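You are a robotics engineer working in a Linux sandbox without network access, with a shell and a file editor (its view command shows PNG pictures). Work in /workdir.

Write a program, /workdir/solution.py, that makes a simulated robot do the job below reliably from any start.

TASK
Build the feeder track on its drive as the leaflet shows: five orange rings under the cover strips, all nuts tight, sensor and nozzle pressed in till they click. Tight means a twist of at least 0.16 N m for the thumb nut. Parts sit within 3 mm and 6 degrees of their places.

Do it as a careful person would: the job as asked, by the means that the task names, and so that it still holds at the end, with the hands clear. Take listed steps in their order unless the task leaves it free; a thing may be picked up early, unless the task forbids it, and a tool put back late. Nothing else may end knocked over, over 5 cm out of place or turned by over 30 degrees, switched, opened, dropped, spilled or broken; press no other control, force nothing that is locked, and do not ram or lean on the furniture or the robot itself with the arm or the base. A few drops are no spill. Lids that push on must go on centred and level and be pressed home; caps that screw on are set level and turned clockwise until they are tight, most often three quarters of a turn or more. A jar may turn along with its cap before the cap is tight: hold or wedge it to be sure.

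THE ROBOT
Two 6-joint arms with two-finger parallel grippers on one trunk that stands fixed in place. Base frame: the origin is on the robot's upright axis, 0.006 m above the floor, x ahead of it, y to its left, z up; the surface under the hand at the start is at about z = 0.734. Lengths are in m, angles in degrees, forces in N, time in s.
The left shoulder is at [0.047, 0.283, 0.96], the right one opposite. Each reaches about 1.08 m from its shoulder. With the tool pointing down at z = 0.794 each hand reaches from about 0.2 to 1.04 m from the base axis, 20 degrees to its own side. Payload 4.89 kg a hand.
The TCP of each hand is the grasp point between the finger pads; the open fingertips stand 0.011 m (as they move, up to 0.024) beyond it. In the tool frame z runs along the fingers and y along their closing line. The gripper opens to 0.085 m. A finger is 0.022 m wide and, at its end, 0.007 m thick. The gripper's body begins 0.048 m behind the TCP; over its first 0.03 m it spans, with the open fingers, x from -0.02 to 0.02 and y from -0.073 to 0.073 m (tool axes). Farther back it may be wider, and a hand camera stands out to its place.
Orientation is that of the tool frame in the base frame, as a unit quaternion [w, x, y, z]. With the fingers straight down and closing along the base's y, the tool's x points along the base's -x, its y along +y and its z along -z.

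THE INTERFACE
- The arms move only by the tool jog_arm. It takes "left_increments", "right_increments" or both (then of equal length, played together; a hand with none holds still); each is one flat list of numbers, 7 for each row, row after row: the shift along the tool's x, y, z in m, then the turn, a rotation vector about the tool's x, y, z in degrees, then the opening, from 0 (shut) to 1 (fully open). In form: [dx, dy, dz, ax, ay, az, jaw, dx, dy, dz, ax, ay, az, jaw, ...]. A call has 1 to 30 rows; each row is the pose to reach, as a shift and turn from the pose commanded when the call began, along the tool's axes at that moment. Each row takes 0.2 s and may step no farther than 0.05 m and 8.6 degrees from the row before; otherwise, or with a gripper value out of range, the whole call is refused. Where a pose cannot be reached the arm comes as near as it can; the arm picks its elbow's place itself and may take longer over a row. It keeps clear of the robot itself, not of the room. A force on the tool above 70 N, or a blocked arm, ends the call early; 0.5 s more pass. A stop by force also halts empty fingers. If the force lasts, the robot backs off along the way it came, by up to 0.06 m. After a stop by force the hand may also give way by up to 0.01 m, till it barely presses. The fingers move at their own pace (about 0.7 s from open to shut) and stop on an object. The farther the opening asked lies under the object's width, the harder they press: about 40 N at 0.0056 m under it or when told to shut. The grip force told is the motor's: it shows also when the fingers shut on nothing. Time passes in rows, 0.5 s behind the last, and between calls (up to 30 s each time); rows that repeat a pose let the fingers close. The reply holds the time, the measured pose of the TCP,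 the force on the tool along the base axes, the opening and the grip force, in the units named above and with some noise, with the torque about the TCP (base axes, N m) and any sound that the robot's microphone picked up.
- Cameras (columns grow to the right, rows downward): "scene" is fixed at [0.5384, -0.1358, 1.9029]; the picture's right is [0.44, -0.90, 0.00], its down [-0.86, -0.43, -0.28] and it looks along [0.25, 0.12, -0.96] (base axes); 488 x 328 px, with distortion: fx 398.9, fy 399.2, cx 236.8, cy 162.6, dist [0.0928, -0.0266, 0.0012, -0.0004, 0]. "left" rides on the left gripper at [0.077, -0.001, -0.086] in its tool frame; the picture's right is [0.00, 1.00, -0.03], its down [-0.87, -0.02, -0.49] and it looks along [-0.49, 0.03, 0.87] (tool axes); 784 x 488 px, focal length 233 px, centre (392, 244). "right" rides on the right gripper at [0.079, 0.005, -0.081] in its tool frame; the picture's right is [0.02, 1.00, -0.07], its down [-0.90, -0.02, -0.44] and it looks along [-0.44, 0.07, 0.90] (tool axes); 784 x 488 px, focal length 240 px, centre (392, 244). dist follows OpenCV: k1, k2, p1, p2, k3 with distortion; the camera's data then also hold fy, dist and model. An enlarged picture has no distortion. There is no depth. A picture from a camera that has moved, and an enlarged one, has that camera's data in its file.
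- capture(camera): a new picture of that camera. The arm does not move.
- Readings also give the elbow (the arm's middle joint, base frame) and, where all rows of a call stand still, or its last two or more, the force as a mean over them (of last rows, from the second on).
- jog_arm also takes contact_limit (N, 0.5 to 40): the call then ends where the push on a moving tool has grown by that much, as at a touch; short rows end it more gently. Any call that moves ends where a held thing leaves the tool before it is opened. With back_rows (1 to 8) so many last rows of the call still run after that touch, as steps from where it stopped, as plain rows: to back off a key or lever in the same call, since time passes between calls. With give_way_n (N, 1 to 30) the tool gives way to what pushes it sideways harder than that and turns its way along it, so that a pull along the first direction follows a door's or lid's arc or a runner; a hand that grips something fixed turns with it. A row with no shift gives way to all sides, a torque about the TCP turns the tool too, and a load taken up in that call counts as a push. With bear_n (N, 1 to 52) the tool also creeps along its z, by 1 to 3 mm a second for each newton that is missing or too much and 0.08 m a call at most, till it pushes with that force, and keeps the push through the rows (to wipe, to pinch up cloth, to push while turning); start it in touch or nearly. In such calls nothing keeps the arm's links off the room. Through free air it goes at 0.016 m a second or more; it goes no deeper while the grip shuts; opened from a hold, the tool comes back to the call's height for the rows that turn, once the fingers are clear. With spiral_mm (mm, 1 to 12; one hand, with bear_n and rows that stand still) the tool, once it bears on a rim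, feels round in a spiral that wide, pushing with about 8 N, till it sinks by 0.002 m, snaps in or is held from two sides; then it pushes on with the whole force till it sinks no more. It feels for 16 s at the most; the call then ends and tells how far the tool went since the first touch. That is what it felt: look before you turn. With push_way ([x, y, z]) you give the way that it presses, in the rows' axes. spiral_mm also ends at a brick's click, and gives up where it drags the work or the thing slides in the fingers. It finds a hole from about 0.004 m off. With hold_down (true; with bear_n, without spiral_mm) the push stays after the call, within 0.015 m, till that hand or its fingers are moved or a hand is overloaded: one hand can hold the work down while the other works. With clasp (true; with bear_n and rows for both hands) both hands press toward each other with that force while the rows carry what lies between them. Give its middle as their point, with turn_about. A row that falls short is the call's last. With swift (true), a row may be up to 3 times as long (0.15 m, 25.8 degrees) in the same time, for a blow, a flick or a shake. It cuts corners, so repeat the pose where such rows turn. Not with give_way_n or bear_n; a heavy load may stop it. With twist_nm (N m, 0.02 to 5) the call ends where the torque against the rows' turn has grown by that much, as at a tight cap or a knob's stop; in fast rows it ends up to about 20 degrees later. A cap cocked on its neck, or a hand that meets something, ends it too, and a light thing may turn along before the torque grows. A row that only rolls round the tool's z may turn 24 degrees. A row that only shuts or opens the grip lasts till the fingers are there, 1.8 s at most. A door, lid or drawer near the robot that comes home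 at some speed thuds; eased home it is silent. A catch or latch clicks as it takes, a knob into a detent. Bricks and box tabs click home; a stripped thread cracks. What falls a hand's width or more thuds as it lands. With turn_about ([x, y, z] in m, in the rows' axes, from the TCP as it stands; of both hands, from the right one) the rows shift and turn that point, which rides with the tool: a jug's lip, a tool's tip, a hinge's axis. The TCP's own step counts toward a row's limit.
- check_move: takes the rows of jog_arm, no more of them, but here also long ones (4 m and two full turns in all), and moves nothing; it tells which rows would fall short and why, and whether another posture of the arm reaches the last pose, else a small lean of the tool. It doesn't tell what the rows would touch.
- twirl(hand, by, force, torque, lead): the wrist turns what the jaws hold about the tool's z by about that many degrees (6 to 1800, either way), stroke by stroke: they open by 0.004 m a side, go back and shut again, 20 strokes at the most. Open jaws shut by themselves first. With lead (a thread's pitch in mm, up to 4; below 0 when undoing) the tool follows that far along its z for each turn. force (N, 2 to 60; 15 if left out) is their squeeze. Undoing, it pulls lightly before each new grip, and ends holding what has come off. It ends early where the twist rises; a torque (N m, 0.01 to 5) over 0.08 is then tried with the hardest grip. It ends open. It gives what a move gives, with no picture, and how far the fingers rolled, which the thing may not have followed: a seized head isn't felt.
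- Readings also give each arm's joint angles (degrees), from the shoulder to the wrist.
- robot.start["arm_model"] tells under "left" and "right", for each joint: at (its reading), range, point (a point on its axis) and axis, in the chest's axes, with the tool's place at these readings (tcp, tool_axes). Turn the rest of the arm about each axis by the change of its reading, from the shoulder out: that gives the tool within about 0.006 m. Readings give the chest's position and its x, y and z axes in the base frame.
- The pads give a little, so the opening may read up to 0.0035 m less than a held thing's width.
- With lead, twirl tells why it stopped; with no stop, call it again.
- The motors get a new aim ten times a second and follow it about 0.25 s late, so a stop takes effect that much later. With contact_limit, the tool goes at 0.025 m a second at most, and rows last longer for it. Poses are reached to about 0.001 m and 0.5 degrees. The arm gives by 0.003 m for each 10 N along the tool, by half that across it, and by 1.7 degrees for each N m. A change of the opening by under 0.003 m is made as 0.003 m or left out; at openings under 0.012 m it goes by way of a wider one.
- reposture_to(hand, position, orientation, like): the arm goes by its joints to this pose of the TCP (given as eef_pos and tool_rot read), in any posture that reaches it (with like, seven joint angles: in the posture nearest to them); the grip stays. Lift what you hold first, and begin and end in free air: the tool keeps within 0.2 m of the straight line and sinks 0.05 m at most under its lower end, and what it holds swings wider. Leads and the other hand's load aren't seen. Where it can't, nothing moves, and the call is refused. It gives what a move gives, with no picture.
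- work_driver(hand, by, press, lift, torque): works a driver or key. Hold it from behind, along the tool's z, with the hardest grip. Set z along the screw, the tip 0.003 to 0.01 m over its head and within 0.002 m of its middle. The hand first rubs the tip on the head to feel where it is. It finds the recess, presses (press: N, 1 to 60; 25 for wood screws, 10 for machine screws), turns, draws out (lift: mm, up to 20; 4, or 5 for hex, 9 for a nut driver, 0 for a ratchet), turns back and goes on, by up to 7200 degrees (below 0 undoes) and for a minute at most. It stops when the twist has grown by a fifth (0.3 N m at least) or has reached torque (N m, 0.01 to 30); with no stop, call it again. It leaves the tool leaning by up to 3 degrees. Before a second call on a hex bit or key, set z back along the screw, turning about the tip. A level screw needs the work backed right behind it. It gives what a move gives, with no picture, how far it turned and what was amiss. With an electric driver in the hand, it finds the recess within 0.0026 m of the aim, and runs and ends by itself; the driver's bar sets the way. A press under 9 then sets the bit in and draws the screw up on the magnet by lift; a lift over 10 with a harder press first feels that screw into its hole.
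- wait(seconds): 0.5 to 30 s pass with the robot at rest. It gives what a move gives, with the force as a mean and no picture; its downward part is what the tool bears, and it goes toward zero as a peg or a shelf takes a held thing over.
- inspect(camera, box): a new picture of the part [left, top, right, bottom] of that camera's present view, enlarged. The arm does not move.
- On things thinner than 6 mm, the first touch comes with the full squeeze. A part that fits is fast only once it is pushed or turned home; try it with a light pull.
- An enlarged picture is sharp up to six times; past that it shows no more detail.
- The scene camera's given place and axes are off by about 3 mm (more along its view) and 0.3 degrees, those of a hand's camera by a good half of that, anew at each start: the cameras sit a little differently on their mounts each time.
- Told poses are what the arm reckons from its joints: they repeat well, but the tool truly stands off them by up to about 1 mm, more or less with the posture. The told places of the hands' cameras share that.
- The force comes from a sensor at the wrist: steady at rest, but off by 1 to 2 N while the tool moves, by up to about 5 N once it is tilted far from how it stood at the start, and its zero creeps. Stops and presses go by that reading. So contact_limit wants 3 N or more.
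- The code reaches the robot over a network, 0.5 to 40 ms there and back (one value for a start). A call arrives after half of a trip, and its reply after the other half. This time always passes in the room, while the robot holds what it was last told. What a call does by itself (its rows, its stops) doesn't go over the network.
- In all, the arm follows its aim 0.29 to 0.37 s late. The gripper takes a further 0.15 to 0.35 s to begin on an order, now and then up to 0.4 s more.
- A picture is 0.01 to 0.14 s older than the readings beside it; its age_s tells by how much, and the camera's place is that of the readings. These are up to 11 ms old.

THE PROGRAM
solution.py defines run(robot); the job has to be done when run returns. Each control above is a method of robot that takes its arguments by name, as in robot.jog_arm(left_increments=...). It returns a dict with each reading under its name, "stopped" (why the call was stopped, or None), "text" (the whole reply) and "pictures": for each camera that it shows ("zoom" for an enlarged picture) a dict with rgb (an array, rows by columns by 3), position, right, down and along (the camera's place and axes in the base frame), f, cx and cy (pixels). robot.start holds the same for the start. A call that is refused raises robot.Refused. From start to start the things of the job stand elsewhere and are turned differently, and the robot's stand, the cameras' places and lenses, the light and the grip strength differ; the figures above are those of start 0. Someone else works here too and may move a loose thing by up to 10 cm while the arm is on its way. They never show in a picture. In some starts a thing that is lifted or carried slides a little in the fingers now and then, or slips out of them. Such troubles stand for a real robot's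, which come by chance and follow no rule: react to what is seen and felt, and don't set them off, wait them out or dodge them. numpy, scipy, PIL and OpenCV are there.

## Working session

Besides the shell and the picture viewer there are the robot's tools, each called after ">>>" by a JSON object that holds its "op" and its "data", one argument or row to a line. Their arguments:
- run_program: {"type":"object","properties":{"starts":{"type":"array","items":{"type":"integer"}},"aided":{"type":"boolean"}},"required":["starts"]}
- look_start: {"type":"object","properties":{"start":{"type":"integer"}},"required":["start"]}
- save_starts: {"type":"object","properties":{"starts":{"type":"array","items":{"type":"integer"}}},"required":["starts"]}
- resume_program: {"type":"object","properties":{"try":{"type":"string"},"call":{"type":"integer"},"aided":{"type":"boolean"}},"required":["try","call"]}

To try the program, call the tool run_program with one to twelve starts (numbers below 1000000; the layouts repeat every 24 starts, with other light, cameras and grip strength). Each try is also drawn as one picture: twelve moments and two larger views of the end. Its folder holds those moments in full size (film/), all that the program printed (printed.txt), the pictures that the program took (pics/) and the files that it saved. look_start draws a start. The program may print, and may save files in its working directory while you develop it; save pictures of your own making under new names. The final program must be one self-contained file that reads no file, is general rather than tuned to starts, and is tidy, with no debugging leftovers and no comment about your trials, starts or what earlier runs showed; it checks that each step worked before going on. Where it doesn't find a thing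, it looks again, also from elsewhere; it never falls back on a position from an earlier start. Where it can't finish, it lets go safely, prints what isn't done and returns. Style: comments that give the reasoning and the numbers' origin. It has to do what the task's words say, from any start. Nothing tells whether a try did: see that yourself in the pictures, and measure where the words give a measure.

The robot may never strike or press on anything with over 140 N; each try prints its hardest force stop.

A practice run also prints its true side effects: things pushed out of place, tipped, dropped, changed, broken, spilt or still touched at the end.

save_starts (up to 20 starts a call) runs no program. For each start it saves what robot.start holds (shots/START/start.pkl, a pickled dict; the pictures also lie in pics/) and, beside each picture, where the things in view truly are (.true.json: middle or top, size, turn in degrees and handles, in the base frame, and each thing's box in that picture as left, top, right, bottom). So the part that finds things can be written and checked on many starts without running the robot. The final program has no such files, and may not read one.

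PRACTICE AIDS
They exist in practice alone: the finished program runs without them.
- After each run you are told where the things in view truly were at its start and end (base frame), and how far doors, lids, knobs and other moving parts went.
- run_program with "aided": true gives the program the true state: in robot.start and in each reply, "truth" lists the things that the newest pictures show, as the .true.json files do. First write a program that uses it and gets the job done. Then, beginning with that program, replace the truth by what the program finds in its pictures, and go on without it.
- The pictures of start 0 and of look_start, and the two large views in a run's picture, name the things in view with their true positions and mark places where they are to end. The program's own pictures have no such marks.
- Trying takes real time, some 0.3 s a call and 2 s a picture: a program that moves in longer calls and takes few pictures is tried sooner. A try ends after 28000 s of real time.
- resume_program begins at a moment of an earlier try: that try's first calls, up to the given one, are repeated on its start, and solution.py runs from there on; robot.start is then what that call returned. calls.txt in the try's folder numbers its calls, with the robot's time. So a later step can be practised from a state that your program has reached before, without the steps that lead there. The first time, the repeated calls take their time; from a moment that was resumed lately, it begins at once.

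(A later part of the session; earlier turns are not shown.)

```bash
cd /workdir && cat src/85_builder.py
```

```text
# ----------------------------------------------------------------------------------------------
# Building
# ----------------------------------------------------------------------------------------------

TIGHT = 0.16        # N m, as the task asks
SAFE_TWIST = 0.35   # the shut pads slip on a nut at about 0.27 N m; a stronger grip stops here


def misfit(part, seat):
    """How far a part is beside and above its seat, and by how many degrees it is turned from it."""
    x, y, z = part.middle - apply(seat, part.shape.middle)
    if KINDS[part.kind].period:
        return np.hypot(x, y), z, min(apart(part.T, T)[1] for T in twins(part.kind, seat))
    return np.hypot(x, y), z, angle(part.T[:3, 2], Z)


class Builder(Handler):
    def measure_drive(self):
        hand, views = self.hand_near(self.drive.middle), []
        for x, y in ((-0.5, 0.7), (-0.5, -0.2), (0.5, -0.2), (0.5, 0.7)):
            self.look(hand, self.drive.T[:3, 3], 0.2, self.drive.T[:3, :3] @ [x, y, -1])
            views.append(hand.view(self.drive.corners, 0.005))
        self.drive = resized(self.drive, views, (3,) + CLOSE_REACHES, (3, 3, 4, 0.01, 0.01, 1), 2)
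        self.table = self.drive.corners[:, 2].min()
        # The labels on the top plate's side, a red STOP and a blue AIR, tell its ends apart.
        labels = np.mgrid[-78:79:2, -27:28:54, -9:-1:2].reshape(3, -1).T
        labels, vote = labels[abs(labels[:, 0]) > 52] * self.scale * MM, 0
        for view in views:
            facing = labels[labels[:, 1] * (apply(inverse(self.drive.T), view.eye)[1] - labels[:, 1]) > 0]
            if len(facing):
                pixels = view.project(apply(self.drive.T, facing))[None]
                vote += view.read(view.maps["red"] - view.maps["blue"], pixels)[0] @ np.sign(facing[:, 0])
        log("labels", vote)  #DEV
        if vote < 0:
            self.drive.T = self.drive.T @ turn(Z, 180)
        self.loose = [thing if "rack" in thing.kind else Thing(thing.kind, self.scale, thing.T) for thing in self.loose]
        dev_pic("drive", views[:2], [(self.drive.shape, self.drive.T)])  #DEV
        log("drive", self.scale, mmd(self.drive.T), self.table)  #DEV

    def track_shape(self):
        """The drive with all that has been built on it."""
        shapes = [(self.drive.shape, np.eye(4))] + [(part.shape, part.T) for part in self.built]
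        return Shape([solid.moved(T) for shape, T in shapes for solid in shape.solids],
                     [hole.moved(T) for shape, T in shapes for hole in shape.holes])

    def track_pose(self, views):
        """The drive's pose as it shows in these views, with the errors of their arm and posture."""
        return fit(self.track_shape(), self.drive.T, views, CLOSE_REACHES, (1, 1, 0.6, 0.01, 0.01, 0.2))

    def sight_seat(self, step, hand, goal, hover):
        """Looks at the seat from both sides, in the very posture that is to reach it: that takes
        the arm's own errors out. Gives the change to the drive's pose."""
        aside = unit(hover[:3, 1] * [1, 1, 0]) * (hand.opening / 2 + 0.024)
        seat = apply(goal, hand.load.shape.corners * ([0.55, 1, 1] if hand.load.shape.is_long else 1))
        entry = np.c_[seat[:, :2], np.full(len(seat), self.drive.T[2, 3] + step.entry * MM)]
        # The camera of a steeply leant hand would see the seat edge-on.
        hover = raised(hover, max(entry[0, 2] + 0.065 - apply(hover, hand.mount[:3, 3])[2], 0))
        views = []
        for side in sorted((-1, 1), key=lambda side: side * aside @ (hover - hand.pose)[:3, 3]):
            self.travel(hand, self.clear_of_track(hand, shift(side * aside) @ hover))
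            views.append(hand.view(np.vstack([seat, entry]), 0.008))
            views[-1].hidden |= View.grown(views[-1].silhouette(hand.carried.outlines), 10)
        T = self.track_pose(views)
        log("track", edge_score(self.track_shape(), T, views, 0.5), mmd(inverse(self.drive.T) @ T))  #DEV
        dev_pic("guide", views, [(self.track_shape(), T)])  #DEV
        change = T @ inverse(self.drive.T)
        seen = [part.at(T @ part.T) for part in self.built]
        for block in [part for part in seen if part.kind == step.guide]:    # it has play in its socket
            others = [part for part in seen if part is not block]
            found = fit(block.shape, block.T, views, CLOSE_REACHES, (1, 1, 0.3, 0.01, 0.01, 3), blockers=others)
            log("block", edge_score(block.shape, found, views, 0.5, others), mmd(inverse(block.T) @ found))  #DEV
            change = shift((found - block.T)[:3, 3]) @ change
        return change

    def clear_of_track(self, hand, T, gap=0.009):
        relief = self.relief(0.012)
        for _ in range(2):
            T = hand.within_reach(raised(T, max(gap - relief.headroom(hand.skin(T)), 0)))
        return T

    def poses_over(self, point, hand, lean, room, *openings):
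        """The longest run of poses, 6 degrees apart and clockwise, with the fingertips at the point."""
        outward = hand.outward(point)
        middle = attitude(leaning(outward, lean), heading(outward)) @ shift(0, 0, -fingertip(openings[0]))
        poses = [shift(point) @ turn(Z, -degrees) @ middle for degrees in range(-162, 163, 6)]
        runs = itertools.groupby(poses, lambda T: room.fits(hand, T, *openings) and hand.reaches(raised(T, 0.012)))
        return max((list(run) for fits, run in runs if fits), key=len, default=[])

    def tighten(self, nut, seat):
        """Runs a nut down its stud and tightens it, stroke by stroke.

        Where no arm reaches the stud upright, the leaning hand swings round it."""
        width, room = nut.shape.size[0], Room(self, nut)
        options = [(self.poses_over(apply(seat, Z * (4.5 + 0.1 * lean) * MM), hand, lean, room, width, open_for(width)), hand, lean)
                   for lean in (0, 8, 14, 20, 28) for hand in self.hands]
        stroke, hand, lean = max(options, key=lambda o: min(len(o[0]), 40) - 0.3 * o[2] + 5 * (o[1] in self.busy))
        log("stroke", len(stroke) * 6, hand.side, lean)  #DEV
        if len(stroke) < 5:
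            raise Trouble("no hand can turn the nut")
        rows = stroke if lean else stroke[::3]      # a plain roll may go three times as fast
        back = [raised(T, 1.2 * MM) for T in rows[::-1]]    # so each stroke bears down with 3 N
        hand.jaw = open_for(width)
        self.travel(hand, hand.within_reach(raised(back[-1], 0.035)))
        hand.home_in(hand.within_reach(raised(back[-1], 0.024)))
        if hand.approach(back[-1]) > 2 * MM:
            raise Trouble("the fingers do not get round the nut")
        # Six turns bring it down onto the strip. There the pads slip before the thread can suffer.
        for _ in range(int(10 * 60 / len(stroke))):
            free = hand.moment[2]
            hand.grip(0)
            if abs(hand.opening - width) > 2 * MM:
                raise Trouble("the nut is not on its stud")
            hand.play(rows, twist_nm=SAFE_TWIST)
            twist = abs(hand.moment[2] - free)
            log("  stroke", twist, hand.force, hand.reply["stopped"])  #DEV
            hand.grip(open_for(width))
            hand.play(back[np.argmin([apart(T, hand.aim)[1] for T in back]):] + back[-1:])
            if twist > TIGHT / 2:
                break
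        # A slow stroke makes it as tight as the grip allows, and proves the twist on its way.
        slow = [about(seat[:3, 3], turn(Z, -degrees)) @ rows[0] for degrees in range(0, min(6 * len(stroke) - 6, 58), 2)]
        for _ in range(3):
            free = hand.moment[2]
            hand.grip(0)
            hand.play(slow, twist_nm=max(1.15 * TIGHT - (hand.moment[2] - free), 0.05))
            is_tight = "torque" in (hand.reply["stopped"] or "")
            log("  proof", is_tight, apart(hand.pose, rows[0])[1], hand.moment[2] - free)  #DEV
            hand.play(slow[np.argmin([apart(T, hand.aim)[1] for T in slow]):], twist_nm=SAFE_TWIST + TIGHT)
            log("  after", hand.moment[2] - free, hand.reply["stopped"])  #DEV
            hand.grip(open_for(width))
            if is_tight:
                hand.let_go()
                return
            hand.move(back[-1])
        raise Trouble("the nut does not get tight")

    def press_home(self, part):
        """Presses on a part's top with the shut fingers, ever harder, until it clicks."""
        top, room = apply(part.T, Z * part.shape.high[2]), Room(self, part)
        hands = sorted(self.hands, key=lambda hand: hand not in self.busy)
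        for lean, hand in itertools.product(range(0, 31, 2), hands):
            poses = self.poses_over(top, hand, lean, room, 0)
            if poses:
                break
        else:
            raise Trouble("no hand can press on the part")
        touch = poses[len(poses) // 2]
        hand.jaw = 0
        self.travel(hand, hand.within_reach(raised(touch, 0.015)))
        hand.home_in(hand.within_reach(raised(touch, 0.005)))
        hand.approach(raised(touch, -0.012))
        log("touch", (hand.pose - touch)[:3, 3] * 1000)  #DEV
        for push in (15, 28, 40, 52):       # such fits take 5 to 45 N
            hand.play([hand.aim] * 8, bear_n=push, push_way=[float(n) for n in -hand.aim[2, :3]])
            log("press", push, (hand.pose - touch)[:3, 3] * 1000, hand.force)  #DEV
            if self.has_clicked():
                break
        hand.move(hand.within_reach(raised(hand.aim, GIVE * push + 0.01)))
        hand.take_bearings()
        if not self.has_clicked():
            raise Trouble("the part does not click in")

    def has_clicked(self):
        return any("snap" in sound or "click" in sound for hand in self.hands for sound in hand.sounds)

    def mount(self, step, hand, goal, lift):
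        """Lowers the load into its seat. If it stands on the rim, the likeliest other spot is tried."""
        def hover():
            return self.clear_of_track(hand, raised(goal @ inverse(hand.load.T), lift + 0.011))

        def catch(distance):        # chamfers and play take up 0.8 mm at a bore, twice that at a stud
            return np.exp(-(distance / (1.5 if step.entry == STUD_HEIGHT else 0.8)) ** 4)

        goal = self.sight_seat(step, hand, goal, hover()) @ goal
        self.travel(hand, hover())
        self.measure_load(hand, refine=True)
        for other in self.hands:
            other.sounds.clear()
        # Offsets in mm, along the pads and across them; the first is the camera's weak direction.
        across = unit(hand.pose[:3, 1] * [1, 1, 0])
        axes, spots = np.array([np.cross(across, Z), across]), np.mgrid[-3:3.1:0.25, -3:3.1:0.25].reshape(2, -1).T
        chance = prior = np.exp(-0.5 * np.square(spots / [1.1, 0.7]).sum(1))
        catches, relief = catch(np.linalg.norm(spots - spots[:, None], axis=-1)), self.relief(0)
        for _ in range(5 if step.entry == STUD_HEIGHT else 10):
            aim = goal @ inverse(hand.load.T)
            tool = shift(MM * spots[(catches @ chance).argmax()] @ axes) @ aim
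            if (not Posture(hand.side, tool).feasible(-3 * MM)
                    or relief.headroom(apply(aim, np.vstack(hand_skin(round(hand.opening / MM))))) < -2 * MM):
                raise Trouble("the part has slid too far in the fingers")
            over = self.clear_of_track(hand, raised(tool, lift + 0.004), 0.004)
            hand.home_in(over)
            if step.kind == "ring":
                above = self.enter_channel(hand, tool)
            else:
                hand.approach(raised(tool, lift + MM))
                above = hand.set_down(tool[2, 3])
            log("lowered", above / MM, np.round(axes @ (hand.pose - aim)[:3, 3] * 1000, 2), hand.force)  #DEV
            # Once its guides hold it, a part drops the rest of the way or is screwed or pressed down.
            if above < (lift - 3 * MM if step.kind == "nut" or step.guide else np.clip(lift - 4 * MM, 3 * MM, 7 * MM)):
                self.loose.append(hand.let_go().at(goal if step.kind != "nut" and not step.guide else raised(goal, above)))
                return
            chance = chance * (1 - 0.9 * catch(np.linalg.norm(spots - axes @ (hand.pose - aim)[:3, 3] / MM, axis=1)))
            hand.move(hand.within_reach(raised(hand.aim, over[2, 3] - hand.pose[2, 3] + 0.003)), stride=0.005)
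            if self.measure_load(hand):
                chance = prior
        self.failures.append(tool)
        raise Trouble("the part does not go down into its seat")

    def enter_channel(self, hand, tool):
        """Lowers a ring onto the rails and rubs it across them, so that it slips in between."""
        hand.approach(raised(tool, -4 * MM))
        above = hand.pose[2, 3] - tool[2, 3]
        if above > -2 * MM:
            low, across = raised(tool, above - 1.2 * MM), self.drive.T[:3, 1] * MM
            hand.play([shift(y * across) @ low for y in (0, 0, 2.2, 2.2, 0, -2.2, -2.2, 0, 0)])
            log("  rubbed", above / MM, np.round(self.drive.T[:3, :3].T @ (hand.pose - tool)[:3, 3] / MM, 1), hand.force)  #DEV
        return above

    def choose(self, kind, seat):
        """The part to go on with: one that is on the track already, or else the nearest willing one."""
        def parts():
            return [thing for thing in self.loose if thing.kind == kind]

        if not parts():
            self.look_for(kind, self.drive.middle)
        if not parts():
            raise Trouble("the part is nowhere to be seen")
        return min(parts(), key=lambda part: (part.middle[2] < self.table + 0.06, part.troubles,
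                                              np.linalg.norm(part.middle - seat[:3, 3])))

    def advance(self, step, place, stopovers_made):
        """Looks at the step's part and does what comes next for it; tells what that was."""
        part = self.choose(step.kind, self.drive.T @ place)
        lift = (step.entry - step.place[2]) * self.scale * MM
        views = self.examine(part)
        part.troubles += 1
        if part.middle[2] > self.drive.T[2, 3]:
            seat = self.track_pose(views) @ place
            aside, above, degrees = misfit(part, seat)
            log("misfit", aside / MM, above / MM, degrees)  #DEV
            if (step.kind == "nut" or step.guide) and not part.is_fast:
                if aside < 3 * MM and above < lift - 2 * MM and degrees < 12:
                    self.tighten(part, seat) if step.kind == "nut" else self.press_home(part)
                    part.T, part.is_fast = seat, True
                    return "fastened"
            elif np.hypot(aside, above) < 2.5 * MM and degrees < 5:     # the task allows 3 mm and 6 degrees
                self.loose.remove(part)
                return "found in place"
            elif part.is_fast:
                part.is_fast = False
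                raise Trouble("the part is fast but not in its place")

        seat = self.drive.T @ place
        if step.kind == "ring":     # no finger fits between the rails: it is let go as it enters them
            seat, lift = raised(seat, lift - 0.8 * MM), 0
        plan, is_direct = Planner(self, part, part.T).plan(seat, lift + 2 * MM, stopovers_made)
        if not plan:
            self.shove(part, lambda scene, T: Planner(scene, part, T).plan(seat, lift + 2 * MM, stopovers_made)[0])
            return "shoved"
        log("plan", plan.hand.side, is_direct, plan.cost, angle(plan.take[:3, 2], -Z), angle((plan.goal @ plan.hold.tool)[:3, 2], -Z))  #DEV
        self.take(part, plan, views)
        if not is_direct:
            self.measure_load(plan.hand)
            self.put_down(plan.hand, plan.goal)
            return "set down"
        self.mount(step, plan.hand, plan.goal, lift)
        if step.kind == "ring":
            self.loose[-1].T = self.drive.T @ place
        return "mounted"

    def build(self, step):
        """Works on a step until its part is seen in its place."""
        place = shift(self.scale * MM * np.array(step.place)) @ turn(Z, step.yaw)
        done = collections.Counter()
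        while not done["found in place"]:
            if done["trouble"] >= 8 or sum(done.values()) >= 24:
                raise Trouble("too many tries have failed")
            try:
                done[self.advance(step, place, done["set down"])] += 1
            except (Trouble, self.robot.Refused) as trouble:
                print(f"{step.name}: {trouble}")
                log("TROUBLE", trouble)  #DEV
                done["trouble"] += 1
                self.recover()
        self.built.append(Thing(step.kind, self.scale, place))


def run(robot):
    job = Builder(robot)
    try:
        job.survey()
        job.measure_drive()
        for step in STEPS:
            job.build(step)
        print("The feeder track is built.")
    except (Trouble, robot.Refused) as trouble:
        print(f"Given up, as {trouble}. Not done:", ", ".join(step.name for step in STEPS[len(job.built):]))
    for hand in job.hands:
        try:
            job.park(hand)
        except (Trouble, robot.Refused) as trouble:
            print("Not parked:", trouble)
```

```bash
cd /workdir && cat src/10_geometry.py src/20_shapes.py src/25_parts.py src/35_relief.py
```

```text
import collections
import copy
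import functools
import itertools

import cv2
import numpy as np
from scipy import ndimage
from scipy.spatial.transform import Rotation

MM = 0.001
X, Y, Z = np.eye(3)


# ----------------------------------------------------------------------------------------------
# Poses: 4 x 4 matrices; lengths in m, angles in degrees
# ----------------------------------------------------------------------------------------------

def pose(rotation=np.eye(3), place=(0, 0, 0)):
    T = np.eye(4)
    T[:3, :3], T[:3, 3] = rotation, place
    return T


def shift(*place):
    return pose(place=np.ravel(place))


def turn(axis, degrees):
    x, y, z = axis
    K = np.array([[0, -z, y], [z, 0, -x], [-y, x, 0]])
    a = np.radians(degrees)
    return pose(np.eye(3) + np.sin(a) * K + (1 - np.cos(a)) * K @ K)


def inverse(T):
    return pose(T[:3, :3].T, -T[:3, :3].T @ T[:3, 3])


def apply(T, points):
    return np.asarray(points) @ T[:3, :3].T + T[:3, 3]


def unit(v):
    return v / np.maximum(np.linalg.norm(v, axis=-1, keepdims=True), 1e-12)


def dot(a, b):
    return (a * b).sum(-1)


def angle(a, b):
    return float(np.degrees(np.arccos(np.clip(unit(a) @ unit(b), -1, 1))))


def heading(v):
    return float(np.degrees(np.arctan2(v[1], v[0])))


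def wrap(degrees):
    return (degrees + 180) % 360 - 180


def rotation_vector(T):
    return Rotation.from_matrix(T[:3, :3]).as_rotvec(degrees=True)


def rotation_by(vector):
    size = np.linalg.norm(vector)
    return turn(unit(np.asarray(vector, float)), size)


def apart(A, B):
    """Distance and angle between two poses."""
    cosine = (np.trace(A[:3, :3].T @ B[:3, :3]) - 1) / 2
    return np.linalg.norm(A[:3, 3] - B[:3, 3]), np.degrees(np.arccos(np.clip(cosine, -1, 1)))


def between(A, B, share):
    T = A @ rotation_by(share * rotation_vector(inverse(A) @ B))
    T[:3, 3] = A[:3, 3] + share * (B[:3, 3] - A[:3, 3])
    return T


def swing(a, b):
    """The shortest turn that takes direction a to direction b."""
    axis = np.cross(a, b)
    if np.linalg.norm(axis) < 1e-9:
        axis = np.cross(a, X if abs(a[0]) < 0.9 else Y)
    return turn(unit(axis), angle(a, b))


def about(point, rotation):
    return shift(point) @ rotation @ shift(-np.asarray(point))


def raised(T, height):
    return shift(0, 0, height) @ T


# ----------------------------------------------------------------------------------------------
# Shapes: stacks of prisms and cylinders along z, and the edges that a camera sees of them
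# ----------------------------------------------------------------------------------------------

class Prism:
    """A convex outline (anticlockwise) drawn out from z0 to z1."""

    def __init__(self, outline, z0, z1, is_round=False):
        self.outline, self.z0, self.z1, self.is_round = np.array(outline, float), z0, z1, is_round
        self.sides = np.roll(self.outline, -1, 0) - self.outline
        self.normals = unit(np.c_[self.sides[:, 1], -self.sides[:, 0]])
        self.middle = self.outline.mean(0)
        self.corners = np.array([[x, y, z] for z in (z0, z1) for x, y in self.outline])
        self.planes = np.vstack([np.c_[self.normals, np.zeros(len(self.normals))], Z, -Z])
        self.offsets = np.r_[(self.normals * self.outline).sum(1), z1, -z0]
        counts = [1 if is_round else self.samples(np.linalg.norm(s)) for s in self.sides]
        self.side_of = np.repeat(np.arange(len(counts)), counts)
        share = np.concatenate([self.spread(n) for n in counts])
        self.rim = self.outline[self.side_of] + share[:, None] * self.sides[self.side_of]

    @staticmethod
    def samples(length):
        return int(np.clip(length / (2.1 * MM), 3, 32))

    @staticmethod
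    def spread(count):
        return 0.04 + 0.92 * (np.arange(count) + 0.5) / count

    def moved(self, T):
        return Prism(self.outline @ T[:2, :2].T + T[:2, 3], self.z0 + T[2, 3], self.z1 + T[2, 3], self.is_round)

    def edges(self, eye):
        """Points on all edges, their directions, and how many of their two faces the eye sees."""
        facing = self.planes @ eye > self.offsets
        along = np.c_[unit(self.sides)[self.side_of], np.zeros(len(self.rim))]
        points = [np.c_[self.rim, np.full(len(self.rim), z)] for z in (self.z1, self.z0)]
        directions = [along, along]
        faces = [facing[self.side_of].astype(int) + cap for cap in facing[-2:]]
        if self.is_round:
            radius = np.linalg.norm(self.rim[0] - self.middle)
            to_eye = eye[:2] - self.middle
            cosine = radius / max(np.linalg.norm(to_eye), 1e-9)
            a = np.arctan2(to_eye[1], to_eye[0]) + np.arccos(min(cosine, 1)) * np.array([-1, 1])
            posts, seen = self.middle + radius * np.c_[np.cos(a), np.sin(a)], [cosine < 1] * 2
        else:
            posts, seen = self.outline, facing[:-2].astype(int) + np.roll(facing[:-2], 1)
        zs = self.z0 + (self.z1 - self.z0) * self.spread(self.samples(self.z1 - self.z0))
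        points.append(np.c_[np.repeat(posts, len(zs), 0), np.tile(zs, len(posts))])
        directions.append(np.tile(Z, (len(points[-1]), 1)))
        faces.append(np.repeat(seen, len(zs)))
        return np.vstack(points), np.vstack(directions), np.concatenate(faces)

    def depth(self, points):
        """How far points lie outside (below 0: inside)."""
        return (points @ self.planes.T - self.offsets).max(-1)

    def hides(self, points, eye, skin=0.15 * MM):
        room = self.offsets - skin - points @ self.planes.T
        rate = (eye - points) @ self.planes.T
        cut = room / np.where(np.abs(rate) < 1e-12, 1e-12, rate)
        enters = np.where(rate < 0, cut, 0).max(1)
        leaves = np.where(rate >= 0, cut, 1).min(1)
        return np.maximum(enters, 0) < np.minimum(leaves, 1)


def box(length, width, z0, z1, x=0.0, y=0.0):
    corners = np.array([[-1, -1], [1, -1], [1, 1], [-1, 1]]) * [length / 2, width / 2]
    return Prism(corners + [x, y], z0, z1)


def disc(diameter, z0, z1, x=0.0, y=0.0):
    count = 20 if diameter < 9 * MM else 40
    a = np.arange(count) * 2 * np.pi / count
    radius = diameter / 2 / np.cos(np.pi / count)
    return Prism(radius * np.c_[np.cos(a), np.sin(a)] + [x, y], z0, z1, is_round=True)


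class Shape:
    def __init__(self, solids, holes=()):
        self.solids, self.holes = list(solids), list(holes)
        self.corners = np.vstack([s.corners for s in self.solids])
        self.low, self.high = self.corners.min(0), self.corners.max(0)
        self.middle, self.size = (self.low + self.high) / 2, self.high - self.low
        self.is_long = self.size[0] > 0.1
        volumes = [cv2.contourArea(np.float32(s.outline)) * (s.z1 - s.z0) for s in self.solids]
        self.centroid = np.average([s.corners.mean(0) for s in self.solids], 0, volumes)
        self.skin = np.vstack([self.corners] + [np.c_[s.rim, np.full(len(s.rim), z)]
                                                for s in self.solids for z in (s.z0, s.z1)])

    def edges(self, eye):
        """The edge points in plain sight of the eye, and their directions (shape's frame)."""
        points, directions = [], []
        for solid in self.solids:
            p, d, faces = solid.edges(eye)
            seen = faces > 0
            for other in self.solids:
                if other is not solid and seen.any():
                    seen[seen] = ~other.hides(p[seen], eye)
            points.append(p[seen])
            directions.append(d[seen])
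        for hole in self.holes:
            p, d, _ = hole.edges(eye)
            n = len(hole.rim)
            mouth = slice(0, n) if eye[2] > hole.z1 else slice(n, 2 * n)
            p, d = p[mouth], d[mouth]
            seen = np.full(n, abs(unit(eye - p[0])[2]) > 0.25)
            for solid in self.solids:
                seen &= ~solid.hides(p, eye)
            points.append(p[seen])
            directions.append(d[seen])
        return np.vstack(points), np.vstack(directions)


# ----------------------------------------------------------------------------------------------
# The kit. Sizes are in mm, measured in close pictures from several sides; the whole kit comes
# some percent larger or smaller, which the drive and the bed tell.
# ----------------------------------------------------------------------------------------------

STUDS = [(x, y) for y in (23.1, -23.1) for x in (50, -50)]
SOCKET_X = 94           # the bed's square sockets; STOP is at +x, AIR at -x
STUD_HEIGHT, DRIVE_HEIGHT = 30.5, 78

# For each kind: how many there are; its colour and the share of its outline that has it at least;
# how well a true match scores; after how many degrees round z it looks the same (0: round); and
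# the ways it can lie, as turns away from upright.
Kind = collections.namedtuple("Kind", "count colour share likeness period lies")
UPRIGHT, ON_SIDE, UPSIDE_DOWN = (X, 0), (X, 90), (X, 180)
KINDS = {
    "bed": Kind(1, "grey", 0.8, 0.9, 180, [UPRIGHT]),
    "rail": Kind(2, "green", 0.7, 0.9, 180, [UPRIGHT, ON_SIDE]),
    "holder": Kind(1, "grey", 0.7, 0.85, 180, [UPRIGHT, ON_SIDE]),
    "strip": Kind(2, "grey", 0.8, 0.85, 360, [UPRIGHT, (X, 133), (X, -90)]),
    "big rack": Kind(1, "wood", 0.45, 0.6, 180, [UPRIGHT]),
    "ring rack": Kind(1, "wood", 0.45, 0.7, 180, [UPRIGHT]),
    "stop": Kind(1, "red", 0.6, 0.85, 180, [UPRIGHT, ON_SIDE, (Y, 90), (X, 39), UPSIDE_DOWN]),
    "air": Kind(1, "blue", 0.6, 0.85, 180, [UPRIGHT, ON_SIDE, (Y, 90), (X, 39), UPSIDE_DOWN]),
    "ring": Kind(5, "orange", 0.25, 0.93, 0, [UPRIGHT, UPSIDE_DOWN]),
    "nut": Kind(4, "brass", 0.45, 0.93, 0, [UPRIGHT, ON_SIDE, (X, 51), UPSIDE_DOWN]),
    "nozzle": Kind(1, "brass", 0.3, 0.74, 0, [UPRIGHT, (X, 93), UPSIDE_DOWN]),
    "sensor": Kind(1, "dark", 0.35, 0.76, 0, [UPRIGHT, (X, 94), UPSIDE_DOWN]),
}


@functools.lru_cache(None)
def kit_shape(kind, scale):
    """A thing's shape. Parts stand on z = 0 as built in; the drive has its top there."""
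    k = scale * MM

    def slab(*sizes):
        return box(*np.multiply(sizes, k))

    def rod(*sizes):
        return disc(*np.multiply(sizes, k))

    def block(bore):
        return [slab(19.8, 31.7, 8, 30), slab(11.8, 11.8, 0.3, 8)], [rod(bore, 15, 30)]

    def rack(length, width, batten, aside, short):
        return [slab(length, width, 0, 6)] + [slab(length - short, batten, 6, 14.5, 0, y)
                                              for y in (-aside, aside)], []

    return Shape(*{
        "drive": lambda: ([slab(167.5, 53.9, -11, 0), slab(223.2, 91.2, -DRIVE_HEIGHT, -70.5)]
                          + [rod(5, 0, STUD_HEIGHT, x, y) for x, y in STUDS], []),
        "drive body": lambda: ([slab(180, 52, -70, -11)]
                               + [rod(9, -70.5, -65, x, y) for x in (-103, 103) for y in (-37, 37)], []),
        "bed": lambda: ([slab(229.5, 59, 0, 8)],
                        [rod(5.8, 0, 8, x, y) for x, y in STUDS]
                        + [slab(12.6, 12.6, 0, 8, x) for x in (-SOCKET_X, SOCKET_X)]),
        "rail": lambda: ([slab(215.5, 12.8, 0, 9)], [rod(5.8, 0, 9, x) for x in (-50, 50)]),
        "strip": lambda: ([slab(159.4, 16.8, 0, 3), slab(27.8, 2.8, 3, 17.8, 0, 7)],
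                          [rod(5.8, 0, 3, x, 2) for x in (-50, 50)]),
        "stop": lambda: block(12.3),
        "air": lambda: block(8.3),
        "ring": lambda: ([rod(31.9, 0, 4.5), rod(29.5, 4.5, 6.9)], [rod(22.8, 0, 6.9)]),
        "nut": lambda: ([rod(21.6, 6, 16.6), rod(11.8, 0, 6)], [rod(5.5, 0, 16.6)]),
        "sensor": lambda: ([rod(11.8, 0.3, 14), rod(17.8, 14, 19), rod(13.8, 19, 37.9),
                            rod(9, 37.9, 42.7)], []),
        "nozzle": lambda: ([rod(7.9, 0.4, 14), rod(17, 14, 22), rod(13.8, 22, 35.8),
                            rod(12, 35.8, 38.7)], []),
        "holder": lambda: ([slab(220, 48, 0, 18)], []),
        "big rack": lambda: rack(278, 191, 9.5, 28.8, 0),
        "ring rack": lambda: rack(254, 48, 5, 8, 12),
        # The leaflet leans back at 62 degrees from its foot at y = 0: steps that enclose it.
        "leaflet": lambda: ([slab(470, 320 - 20 * n, 0, 20 * n + 25, 0, 155) for n in range(15)], []),
    }[kind]())


# A step of the leaflet: the part, its place and turn on the drive, the height at which its foot
# meets what guides it, and the block that it goes into, if any.
Step = collections.namedtuple("Step", "name kind place yaw entry guide", defaults=[None])
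STEPS = [
    Step("bed", "bed", (0, 0, 0), 0, STUD_HEIGHT),
    Step("rail 1", "rail", (0, 23.1, 8), 0, STUD_HEIGHT),
    Step("rail 2", "rail", (0, -23.1, 8), 0, STUD_HEIGHT),
    Step("stop block", "stop", (SOCKET_X, 0, 0), 0, 9),
    # The rings' places are 33 apart; half a millimetre more gives each some room to drop in.
    *(Step(f"ring {n + 1}", "ring", (33.5 * (2 - n), 0, 8), 0, 17) for n in range(5)),
    Step("air block", "air", (-SOCKET_X, 0, 0), 0, 9),
    Step("cover strip 1", "strip", (0, 21.1, 17), 0, STUD_HEIGHT),
    Step("cover strip 2", "strip", (0, -21.1, 17), 180, STUD_HEIGHT),
    *(Step(f"thumb nut {n + 1}", "nut", (x, y, 20), 0, STUD_HEIGHT) for n, (x, y) in enumerate(STUDS)),
    Step("nozzle", "nozzle", (-SOCKET_X, 0, 16), 0, 30, "air"),
    Step("sensor", "sensor", (SOCKET_X, 0, 16), 0, 30, "stop"),
]


# ----------------------------------------------------------------------------------------------
# What stands in the way
# ----------------------------------------------------------------------------------------------

class Thing:
    def __init__(self, kind, scale, T):
        self.kind, self.scale, self.T = kind, scale, T
        self.shape = kit_shape(kind, scale)
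        self.troubles = 0           # how often it has balked
        self.is_fresh = False       # just found again, and not yet looked at closely
        self.is_fast = False        # tightened, or clicked in

    @property
    def middle(self):
        return apply(self.T, self.shape.middle)

    @property
    def corners(self):
        return apply(self.T, self.shape.corners)

    @property
    def outlines(self):
        return [apply(self.T, solid.corners) for solid in self.shape.solids]

    def at(self, T):
        return Thing(self.kind, self.scale, T)


class Relief:
    """The height of the table and the things on it, each grown sideways by a margin."""

    CORNER, CELLS = np.array([0.2, -1.0]), np.array([1200, 2000])      # one cell a millimetre

    def __init__(self, table, things, margin):
        self.heights = np.full(self.CELLS[::-1], table, np.float32)
        solids = [corners for thing in things for corners in thing.outlines]
        for corners in sorted(solids, key=lambda c: c[:, 2].max()):
            hull = cv2.convexHull(np.round(8 * (corners[:, :2] - self.CORNER) / MM).astype(np.int32))
            top = float(corners[:, 2].max())
            cv2.fillConvexPoly(self.heights, hull, top, shift=3)
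            cv2.polylines(self.heights, [hull], True, top, max(round(2 * margin / MM), 1), shift=3)

    def under(self, points):
        cells = np.clip(np.round((points[..., :2] - self.CORNER) / MM).astype(int), 0, self.CELLS - 1)
        return self.heights[cells[..., 1], cells[..., 0]]

    def headroom(self, points):
        return float((points[:, 2] - self.under(points)).min())
```

```bash
cd /workdir && cat src/40_arm.py; cat dev/plans.py dev/why.py dev/mk.sh dev/t_run.py dev/guard.py dev/t_leaf.py
```

```text
# ----------------------------------------------------------------------------------------------
# The arms
# ----------------------------------------------------------------------------------------------

# Link sizes, from robot.start["arm_model"] turned back to zero readings. The left arm is the
# mirror image of the right one.
ARM_BASE = np.array([0.06, -0.42, 0.96])
UPPER_ARM, FOREARM, WRIST_ASIDE, WRIST_AHEAD, HAND_LENGTH = 0.425, 0.392, 0.134, 0.100, 0.242
LONGEST_STRETCH = 0.812     # upper arm and forearm with 13 degrees left in the elbow
MIRROR = np.diag([1.0, -1, 1, 1])
POINTING_DOWN = pose(np.diag([-1.0, 1, -1]))
GIVE = 0.4 * MM             # how far arm and pads yield to a newton along the tool
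FINGER_GAP = 3.5 * MM       # between each open pad and a part


def open_for(width):
    return max(width + 2 * FINGER_GAP, 0.0125)     # narrower openings go by way of a wider one


class Posture:
    """The elbow-up posture of an arm for a tool pose, or for an array of them."""

    def __init__(self, side, T):
        self.flip = MIRROR if side == "left" else np.eye(4)
        x, y, z, place = np.moveaxis((self.flip @ T @ self.flip)[..., :3, :], -1, 0)
        self.wrist = place - HAND_LENGTH * z - ARM_BASE
        radius = np.maximum(np.linalg.norm(self.wrist[..., :2], axis=-1), WRIST_ASIDE + 0.01)
        base = np.arctan2(self.wrist[..., 1], self.wrist[..., 0]) - np.arcsin(WRIST_ASIDE / radius)
        self.ahead = np.stack([np.cos(base), np.sin(base), 0 * base], -1)
        aside = self.ahead[..., [1, 0, 2]] * [-1, 1, 1]
        self.bend = np.degrees(np.arccos(np.clip(dot(z, aside), -1, 1)))
        self.roll = self.flip[1, 1] * np.degrees(np.arctan2(dot(x, aside), dot(y, aside)))
        nod = np.arctan2(-dot(z, self.ahead), -z[..., 2])
        self.out = dot(self.wrist, self.ahead) - WRIST_AHEAD * np.cos(nod)
        self.up = self.wrist[..., 2] + WRIST_AHEAD * np.sin(nod)
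        self.stretch = np.hypot(self.out, self.up)
        self.outward = self.ahead @ self.flip[:3, :3]

    def feasible(self, spare=0.0):
        return ((0.3 < self.stretch) & (self.stretch < LONGEST_STRETCH - spare)
                & (abs(self.bend - 90) < 62) & (abs(self.roll) < 171))

    def joints(self):
        """The wrist's two ends, the forearm's end and the elbow."""
        opening = np.arccos(min((UPPER_ARM ** 2 + self.stretch ** 2 - FOREARM ** 2)
                                / (2 * UPPER_ARM * self.stretch), 1))
        lean = np.arctan2(self.out, self.up) - opening
        in_plane = [(dot(self.wrist, self.ahead), self.wrist[2]), (self.out, self.up),
                    (UPPER_ARM * np.sin(lean), UPPER_ARM * np.cos(lean))]
        return apply(self.flip, ARM_BASE + [self.wrist, *(a * self.ahead + b * Z for a, b in in_plane)])


def camera_pose(picture):
    u, _, vt = np.linalg.svd(np.transpose([picture[k] for k in ("right", "down", "along")]))
    return pose(u @ vt, picture["position"])


def attitude(direction, yaw):
    """The tool pointing down and turned by yaw, then swung to point along the direction."""
    return swing(-Z, direction) @ turn(Z, yaw) @ POINTING_DOWN


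def yaw_of(T):
    return heading((swing(T[:3, 2], -Z) @ T @ POINTING_DOWN)[:3, 0])


def leaning(way, degrees):
    """Straight down, leant toward a level direction."""
    return np.sin(np.radians(degrees)) * way - np.cos(np.radians(degrees)) * Z


@functools.lru_cache(None)
def hand_skin(opening_mm):
    """Points on the fingers and on the rest of the hand with its camera, in the tool's frame."""
    def skin(half, outline, spacing, x=0.0):
        ring = np.vstack([np.linspace(a, b, int(np.hypot(*np.subtract(a, b)) / spacing) + 1, False)
                          for a, b in zip(outline, outline[1:] + outline[:1])])
        return np.array([(x + dx, y, z) for y, z in ring
                         for dx in np.linspace(-half, half, int(2 * half / spacing) + 2)])

    pieces = gripper_pieces(opening_mm * MM)
    fingers = [skin(half, outline, 4 * MM) for half, outline in pieces if half < 0.012]
    rest = [skin(half, outline, 12 * MM) for half, outline in pieces if half >= 0.012]
    camera = [(-0.028, -0.068), (-0.028, -0.13), (0.028, -0.13), (0.028, -0.068)]
    return np.vstack(fingers), np.vstack(rest + [skin(0.034, camera, 12 * MM, 0.082)])


def arm_skin(side, T):
    """Points on the underside of the wrist and the forearm, whose housings are 60 mm in radius."""
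    joints = [apply(T, [0, 0, -0.19]), *Posture(side, T).joints()]
    spine = np.vstack([np.linspace(a, b, 6) for a, b in zip(joints, joints[1:])])
    ball = unit(np.array([(x, y, z) for x in (-1, 0, 1) for y in (-1, 0, 1) for z in (-1.5, -0.3)]))
    return (spine[:, None] + 0.06 * ball).reshape(-1, 3)


def paced(waypoints, stride):
    """Rows along a path, at most a stride and 8 degrees apart, with a soft start and end."""
    lengths = [max(d / stride, a / 8, 1e-6) for d, a in map(apart, waypoints, waypoints[1:])]
    marks = np.r_[0, np.cumsum(lengths)]
    count = np.arange(1, int(marks[-1]) + 4)
    speeds = np.minimum(np.minimum(count, count[::-1]) / 2.5, 1)
    places = np.interp(np.cumsum(speeds) / speeds.sum() * marks[-1], marks, np.arange(len(marks)))
    legs = np.minimum(places.astype(int), len(lengths) - 1)
    return [between(waypoints[k], waypoints[k + 1], at - k) for k, at in zip(legs, places)]


class Trouble(Exception):
    """A step did not work out."""


class Hand:
    """One arm with its gripper and camera. pose is what it reads, aim what it was last told."""

    def __init__(self, robot, side):
        self.robot, self.side = robot, side
        self.sounds = []
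        self.note(robot.start)
        self.aim, self.jaw = self.pose, FULL_OPENING
        self.lens = robot.start["pictures"][side]
        self.mount = self.told_mount = inverse(self.pose) @ camera_pose(self.lens)
        self.grey = None        # how this camera shows the table
        self.load = None        # the thing in the fingers, posed in the tool's frame
        self.origin = None      # where that thing lay
        self.dropped = None     # the thing that left the fingers, where it did

    def note(self, reply):
        w, x, y, z = reply[self.side + "_tool_rot"]
        self.pose = pose(Rotation.from_quat([x, y, z, w]).as_matrix(), reply[self.side + "_eef_pos"])
        self.opening = reply[self.side + "_grip_width"]
        self.force = np.array(reply[self.side + "_contact_force"])
        self.moment = np.array(reply[self.side + "_moment"])
        self.reply = reply
        if reply.get("heard"):
            self.sounds.append(str(reply["heard"]))
            log("HEARD", reply["heard"])  #DEV

    @property
    def carried(self):
        """The load in the base frame."""
        return self.load and self.load.at(self.pose @ self.load.T)

    def play(self, rows, **options):
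        """Runs poses as rows; tells whether they ran to their end."""
        for first in range(0, len(rows), 30):
            batch, held = rows[first:first + 30], self.opening
            numbers = [float(n) for step in inverse(self.aim) @ np.array(batch)
                       for n in (*step[:3, 3], *rotation_vector(step), self.jaw / FULL_OPENING)]
            self.note(self.robot.jog_arm(**{self.side + "_increments": numbers}, **options))
            # After a stop or a press, the robot counts on from about where it got to.
            self.aim = self.pose if self.reply["stopped"] or "bear_n" in options else batch[-1]
            if self.load and self.opening < 0.4 * held:
                self.dropped, self.load = self.carried, None
                log("DROP", self.reply["stopped"], self.dropped.middle)  #DEV
                raise Trouble("a part slipped out of the fingers")
            if self.reply["stopped"]:
                return False
        return True

    def move(self, *waypoints, stride=0.04, **options):
        rows = paced([self.aim, *waypoints], stride)
        return self.play(rows + rows[-1:], **options)

    def take_bearings(self):
        """In free air the reading tells what the robot counts from, but for half a least step."""
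        distance, degrees = apart(self.pose, self.aim)
        self.aim = between(self.aim, self.pose, 1 if distance > MM or degrees > 0.6 else 0.5)

    def home_in(self, T):
        """Reaches a pose as nearly as the arm can: it makes no step of less than a millimetre."""
        for _ in range(4):
            self.take_bearings()
            self.move(T, stride=0.01)
            distance, degrees = apart(self.pose, T)
            if distance < 0.7 * MM and degrees < 0.4:
                break

    def approach(self, T, limit=4):
        """Goes to a pose until it meets something for good; tells how far short of it."""
        for _ in range(4):
            before = self.pose
            if self.move(T, stride=0.004, contact_limit=limit) or apart(before, self.pose)[0] < MM:
                break
        return apart(self.pose, T)[0]

    def set_down(self, height):
        """Lowers the tool until it is borne, giving way to what guides it; tells how far above the height."""
        free = self.force
        for _ in range(8):
            before = self.pose[2, 3]
            self.move(raised(self.aim, min(height - before, 0) - 2.5 * MM), stride=0.003, contact_limit=6)
            felt = self.force - free
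            log("  down", (self.pose[2, 3] - height) / MM, felt, bool(self.reply["stopped"]))  #DEV
            if np.hypot(*felt[:2]) > 2:
                self.move(shift(GIVE * felt * [0.6, 0.6, 0.5]) @ self.aim)
            elif felt[2] > 3.5 or before - self.pose[2, 3] < 0.4 * MM or self.pose[2, 3] < height - 6 * MM:
                break
        return self.pose[2, 3] - height

    def grip(self, opening):
        self.jaw = float(np.clip(opening, 0, FULL_OPENING))
        self.play([self.aim] * 2)

    def let_go(self):
        """Opens a little and draws back; gives what it held."""
        part, self.load = self.carried, None
        if self.jaw < self.opening - MM:
            self.grip(open_for(self.opening))
        self.play([self.within_reach(backed(self.aim, mm * MM)) for mm in (5, 12, 22, 30, 34, 34)])
        return part

    def enlarge(self, points):
        """An enlarged picture that holds the points (tool frame) as far as the camera sees them."""
        size = np.array(self.lens["rgb"].shape[1::-1])
        local = apply(inverse(self.told_mount), points)
        pixels = self.lens["f"] * local[:, :2] / np.maximum(local[:, 2:], 0.005)
        pixels = np.clip(pixels + [self.lens["cx"], self.lens["cy"]], 0, size)
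        half = size * max((np.ptp(pixels, axis=0) / size).max(), 1 / 6) / 2     # sharp up to 6 times
        middle = np.clip((pixels.min(0) + pixels.max(0)) / 2, half, size - half)
        corners = [int(round(n)) for n in (*(middle - half), *(middle + half))]
        return self.robot.inspect(camera=self.side, box=corners)["pictures"]["zoom"]

    def finger_pictures(self):
        return [self.enlarge([(x, y * side, z) for x in (-0.017, 0.017) for y in (0.035, 0.057)
                              for z in (-0.032, 0.017)]) for side in (-1, 1)]

    def view(self, points, margin):
        """A picture of the points (base frame) with a margin round them."""
        around = margin * np.vstack([np.eye(3), -np.eye(3)])
        local = apply(inverse(self.pose), np.reshape(points, (-1, 1, 3)) + around).reshape(-1, 3)
        picture = self.enlarge(local)
        tool = camera_pose(picture) @ inverse(self.told_mount)
        return View(picture, tool @ self.mount, tool, self)

    def reaches(self, T):
        return Posture(self.side, T).feasible()

    def outward(self, point):
        """The level direction in which the arm stretches toward a point."""
        return Posture(self.side, shift(point) @ POINTING_DOWN).outward

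    def within_reach(self, T):
        """The pose, drawn toward the shoulder as far as need be."""
        for _ in range(3):
            posture = Posture(self.side, T)
            T = shift(-max(posture.stretch - LONGEST_STRETCH, 0) * posture.outward) @ T
        return T

    def skin(self, T):
        points = list(hand_skin(round(max(self.jaw, self.opening) / MM)))
        if self.load:
            points.append(apply(self.load.T, self.load.shape.skin))
        return np.vstack([apply(T, np.vstack(points)), arm_skin(self.side, T)])

    def sweep(self, A, B):
        """Poses from A to B, turning the way round that keeps the wrist inside its range."""
        rolled = Posture(self.side, B).roll - Posture(self.side, A).roll
        yaw = yaw_of(A)
        by = min(wrap(yaw_of(B) - yaw) + np.array([-360, 0, 360]), key=lambda by: abs(by + rolled))
        count = int(max(apart(A, B)[0] / 0.015, abs(by) / 7, angle(A[:3, 2], B[:3, 2]) / 4)) + 2
        return [shift(A[:3, 3] + share * (B[:3, 3] - A[:3, 3]))
                @ attitude(unit(A[:3, 2] + share * (B[:3, 2] - A[:3, 2])), yaw + share * by)
                for share in np.linspace(0, 1, count)]
exec(open('/workdir/dev/lib.py').read())
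def job(a):
    sc=load_state(a if '/' in a else f'/workdir/data/state_{a}.pkl'); txt=f'{a}:'; t0=time.time()
    for st in STEPS[len(sc.built):]:
        k=sc.scale*MM; place=shift(k*np.array(st.place))@turn(Z,st.yaw)
        seat,lift=sc.drive.T@place,k*(st.entry-st.place[2])
        if st.kind=='ring': seat,lift=raised(seat,lift-.8*MM),0
        c=sorted((t for t in sc.loose if t.kind==st.kind),key=lambda t:np.linalg.norm(t.middle-seat[:3,3]))
        if c:
            part=c[0]; part.T=levelled(part); part.T=raised(part.T,max(sc.table-part.corners[:,2].min(),0)); txt+=f' {st.kind[:3]}:'
            for n in range(4):
                p,d=Planner(sc,part,part.T).plan(seat,lift+2*MM,n)
                if not p:
                    for c,h,by,(s0,s1),way in sorted(sc.shoves(part,lambda s,T:Planner(s,part,T).plan(seat,lift+2*MM,n)[0]),key=lambda o:o[0]):
                        lane=[part.at(shift(share*by)@part.T) for share in np.linspace(0,1.2,9)]
                        for o in way:
                            q=Planner(sc,o,o.T).aside(lane); txt+=f'(move {o.kind} {q and np.round(q.goal[:3,3],2)})'
                            if q: o.T=q.goal
                        txt+=f'SHOVE{np.round(by[:2]/MM)}l{angle(s0[:3,2],-Z):.0f}>'; part.T=shift(by)@part.T; break
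                    else: txt+=f'NONE{np.round(part.middle[:2],2)}'; break
                    continue
                if min(apart(p.take@inverse(p.hold.tool),T)[1] for T in twins(part.kind,part.T))>3 and KINDS[part.kind].period: txt+='~'
                a0,a1=angle(p.take[:3,2],-Z),angle((p.goal@p.hold.tool)[:3,2],-Z)
                txt+=f'{p.hand.side[0]}'+(f'{a0:.0f}/{a1:.0f}' if max(a0,a1)>2 else '')
                if d: break
                txt+='>'; part.T=p.goal
                if not any(abs(angle(part.T[:3,2],Z)-abs(l[1]))<3 for l in KINDS[part.kind].lies):
                    txt+='T'; part.T=resting(part.kind,part.scale,swing(part.T[:3,2],Z)@pose(part.T[:3,:3]),[*part.middle[:2],sc.table]).T
            sc.loose.remove(part)
        else: txt+=f' {st.kind[:3]}:-'
        sc.built.append(Thing(st.kind,sc.scale,place))
    return txt+f' {time.time()-t0:.0f}s'
for l in pmap(job,sys.argv[1:]): print(l,flush=True)
exec(open('/workdir/dev/lib.py').read())
def why(a,n,xy=None):
    sc=load_state(a if '/' in a else f'/workdir/data/state_{a}.pkl'); k=sc.scale*MM
    for i,st in list(enumerate(STEPS))[len(sc.built):]:
        place=shift(k*np.array(st.place))@turn(Z,st.yaw); seat,lift=sc.drive.T@place,k*(st.entry-st.place[2])
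        if st.kind=='ring': seat,lift=raised(seat,lift-.8*MM),0
        c=sorted((t for t in sc.loose if t.kind==st.kind),key=lambda t:np.linalg.norm(t.middle-seat[:3,3]))
        if i==n: break
        if c: sc.loose.remove(c[0])
        sc.built.append(Thing(st.kind,sc.scale,place))
    part=c[0]; part.T=levelled(part); part.T=raised(part.T,max(sc.table-part.corners[:,2].min(),0)); P=Planner(sc,part,part.T); seats=twins(part.kind,seat)
    seating=P.costs(seats)+.3*P.costs([raised(T,lift) for T in seats]); seating[:,~P.builds]=np.inf
    print(a,st.name,np.round(part.middle,3),'z-axis',np.round(part.T[:3,2],2),'seat',np.round(seat[:3,3],3),'in drive',np.round(apply(inverse(sc.drive.T),part.middle)*1000))
    for name,C,poses in (('take',P.taking,P.starts),('seat',seating,seats)):
        for h,hand in enumerate(sc.hands):
            idx=np.argwhere(np.isfinite(C[h])); R=collections.Counter(); tl=[]
            for n_,p in idx[np.random.permutation(len(idx))[:600]]:
                hold=P.holds[n_]; T=poses[p]@hold.tool; sk=[hand_skin(round(o/MM)) for o in (hold.width,open_for(hold.width))]
                r='fingers' if min(P.room.fine.headroom(apply(T,f)) for f,_ in sk)<.6*MM else 'body' if P.room.coarse.headroom(apply(T,sk[1][1]))<5*MM else 'arm' if P.room.coarse.headroom(arm_skin(hand.side,T))<10*MM else 'ok'
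                R[r]+=1
                if r=='ok': tl.append((round(angle(T[:3,2],-Z)),round(angle(hold.tool[:3,2],-Z))))
            print('  ',name,hand.side,len(idx),dict(R),'tilt',(min(t[0] for t in tl),max(t[0] for t in tl)) if tl else '','slant',sorted({t[1] for t in tl}))
    return sc,part,P
if __name__=='__main__':
  for x in sys.argv[1:]:
    a,n=x.split(':'); why(a,int(n))
#!/bin/bash
# dev/mk.sh state.pkl [last step] [extra file] : development build with an embedded state
cd /workdir
echo "BLOB = '$(base64 -w0 $1)'; LAST = ${2:-99}" > /tmp/blob.py
./build.sh /tmp/blob.py dev/t_run.py dev/t_res.py $3 dev/guard.py

_advance = Builder.advance
def _adv(self, *a):
    dev_save(self); return _advance(self, *a)
Builder.advance = _adv

_run = run
def run(robot):
    try: _run(Spy(robot)); log("END")
    except Exception:
        import traceback; log(traceback.format_exc()); print("CRASH")

_measure = Builder.measure_drive
def _md(self):
    try:
        L = self.leaflet.T; c = apply(L, [0, 0.07, 0.13]); hand = self.hand_near(c)
        T = hand.within_reach(shift(apply(L, [0, -0.2, 0.28])) @ attitude(leaning(L[:3, 1], 40), heading(L[:3, 1])))
        self.travel(hand, T)
        cv2.imwrite("leaflet.jpg", hand.view(apply(L, [[x, y, z] for x in (-0.23, 0.23) for y, z in ((0, 0), (0.15, 0.28))]), 0.005).rgb[..., ::-1])
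    except Exception as e: log("leaflet", e)
    _measure(self)
Builder.measure_drive = _md
```

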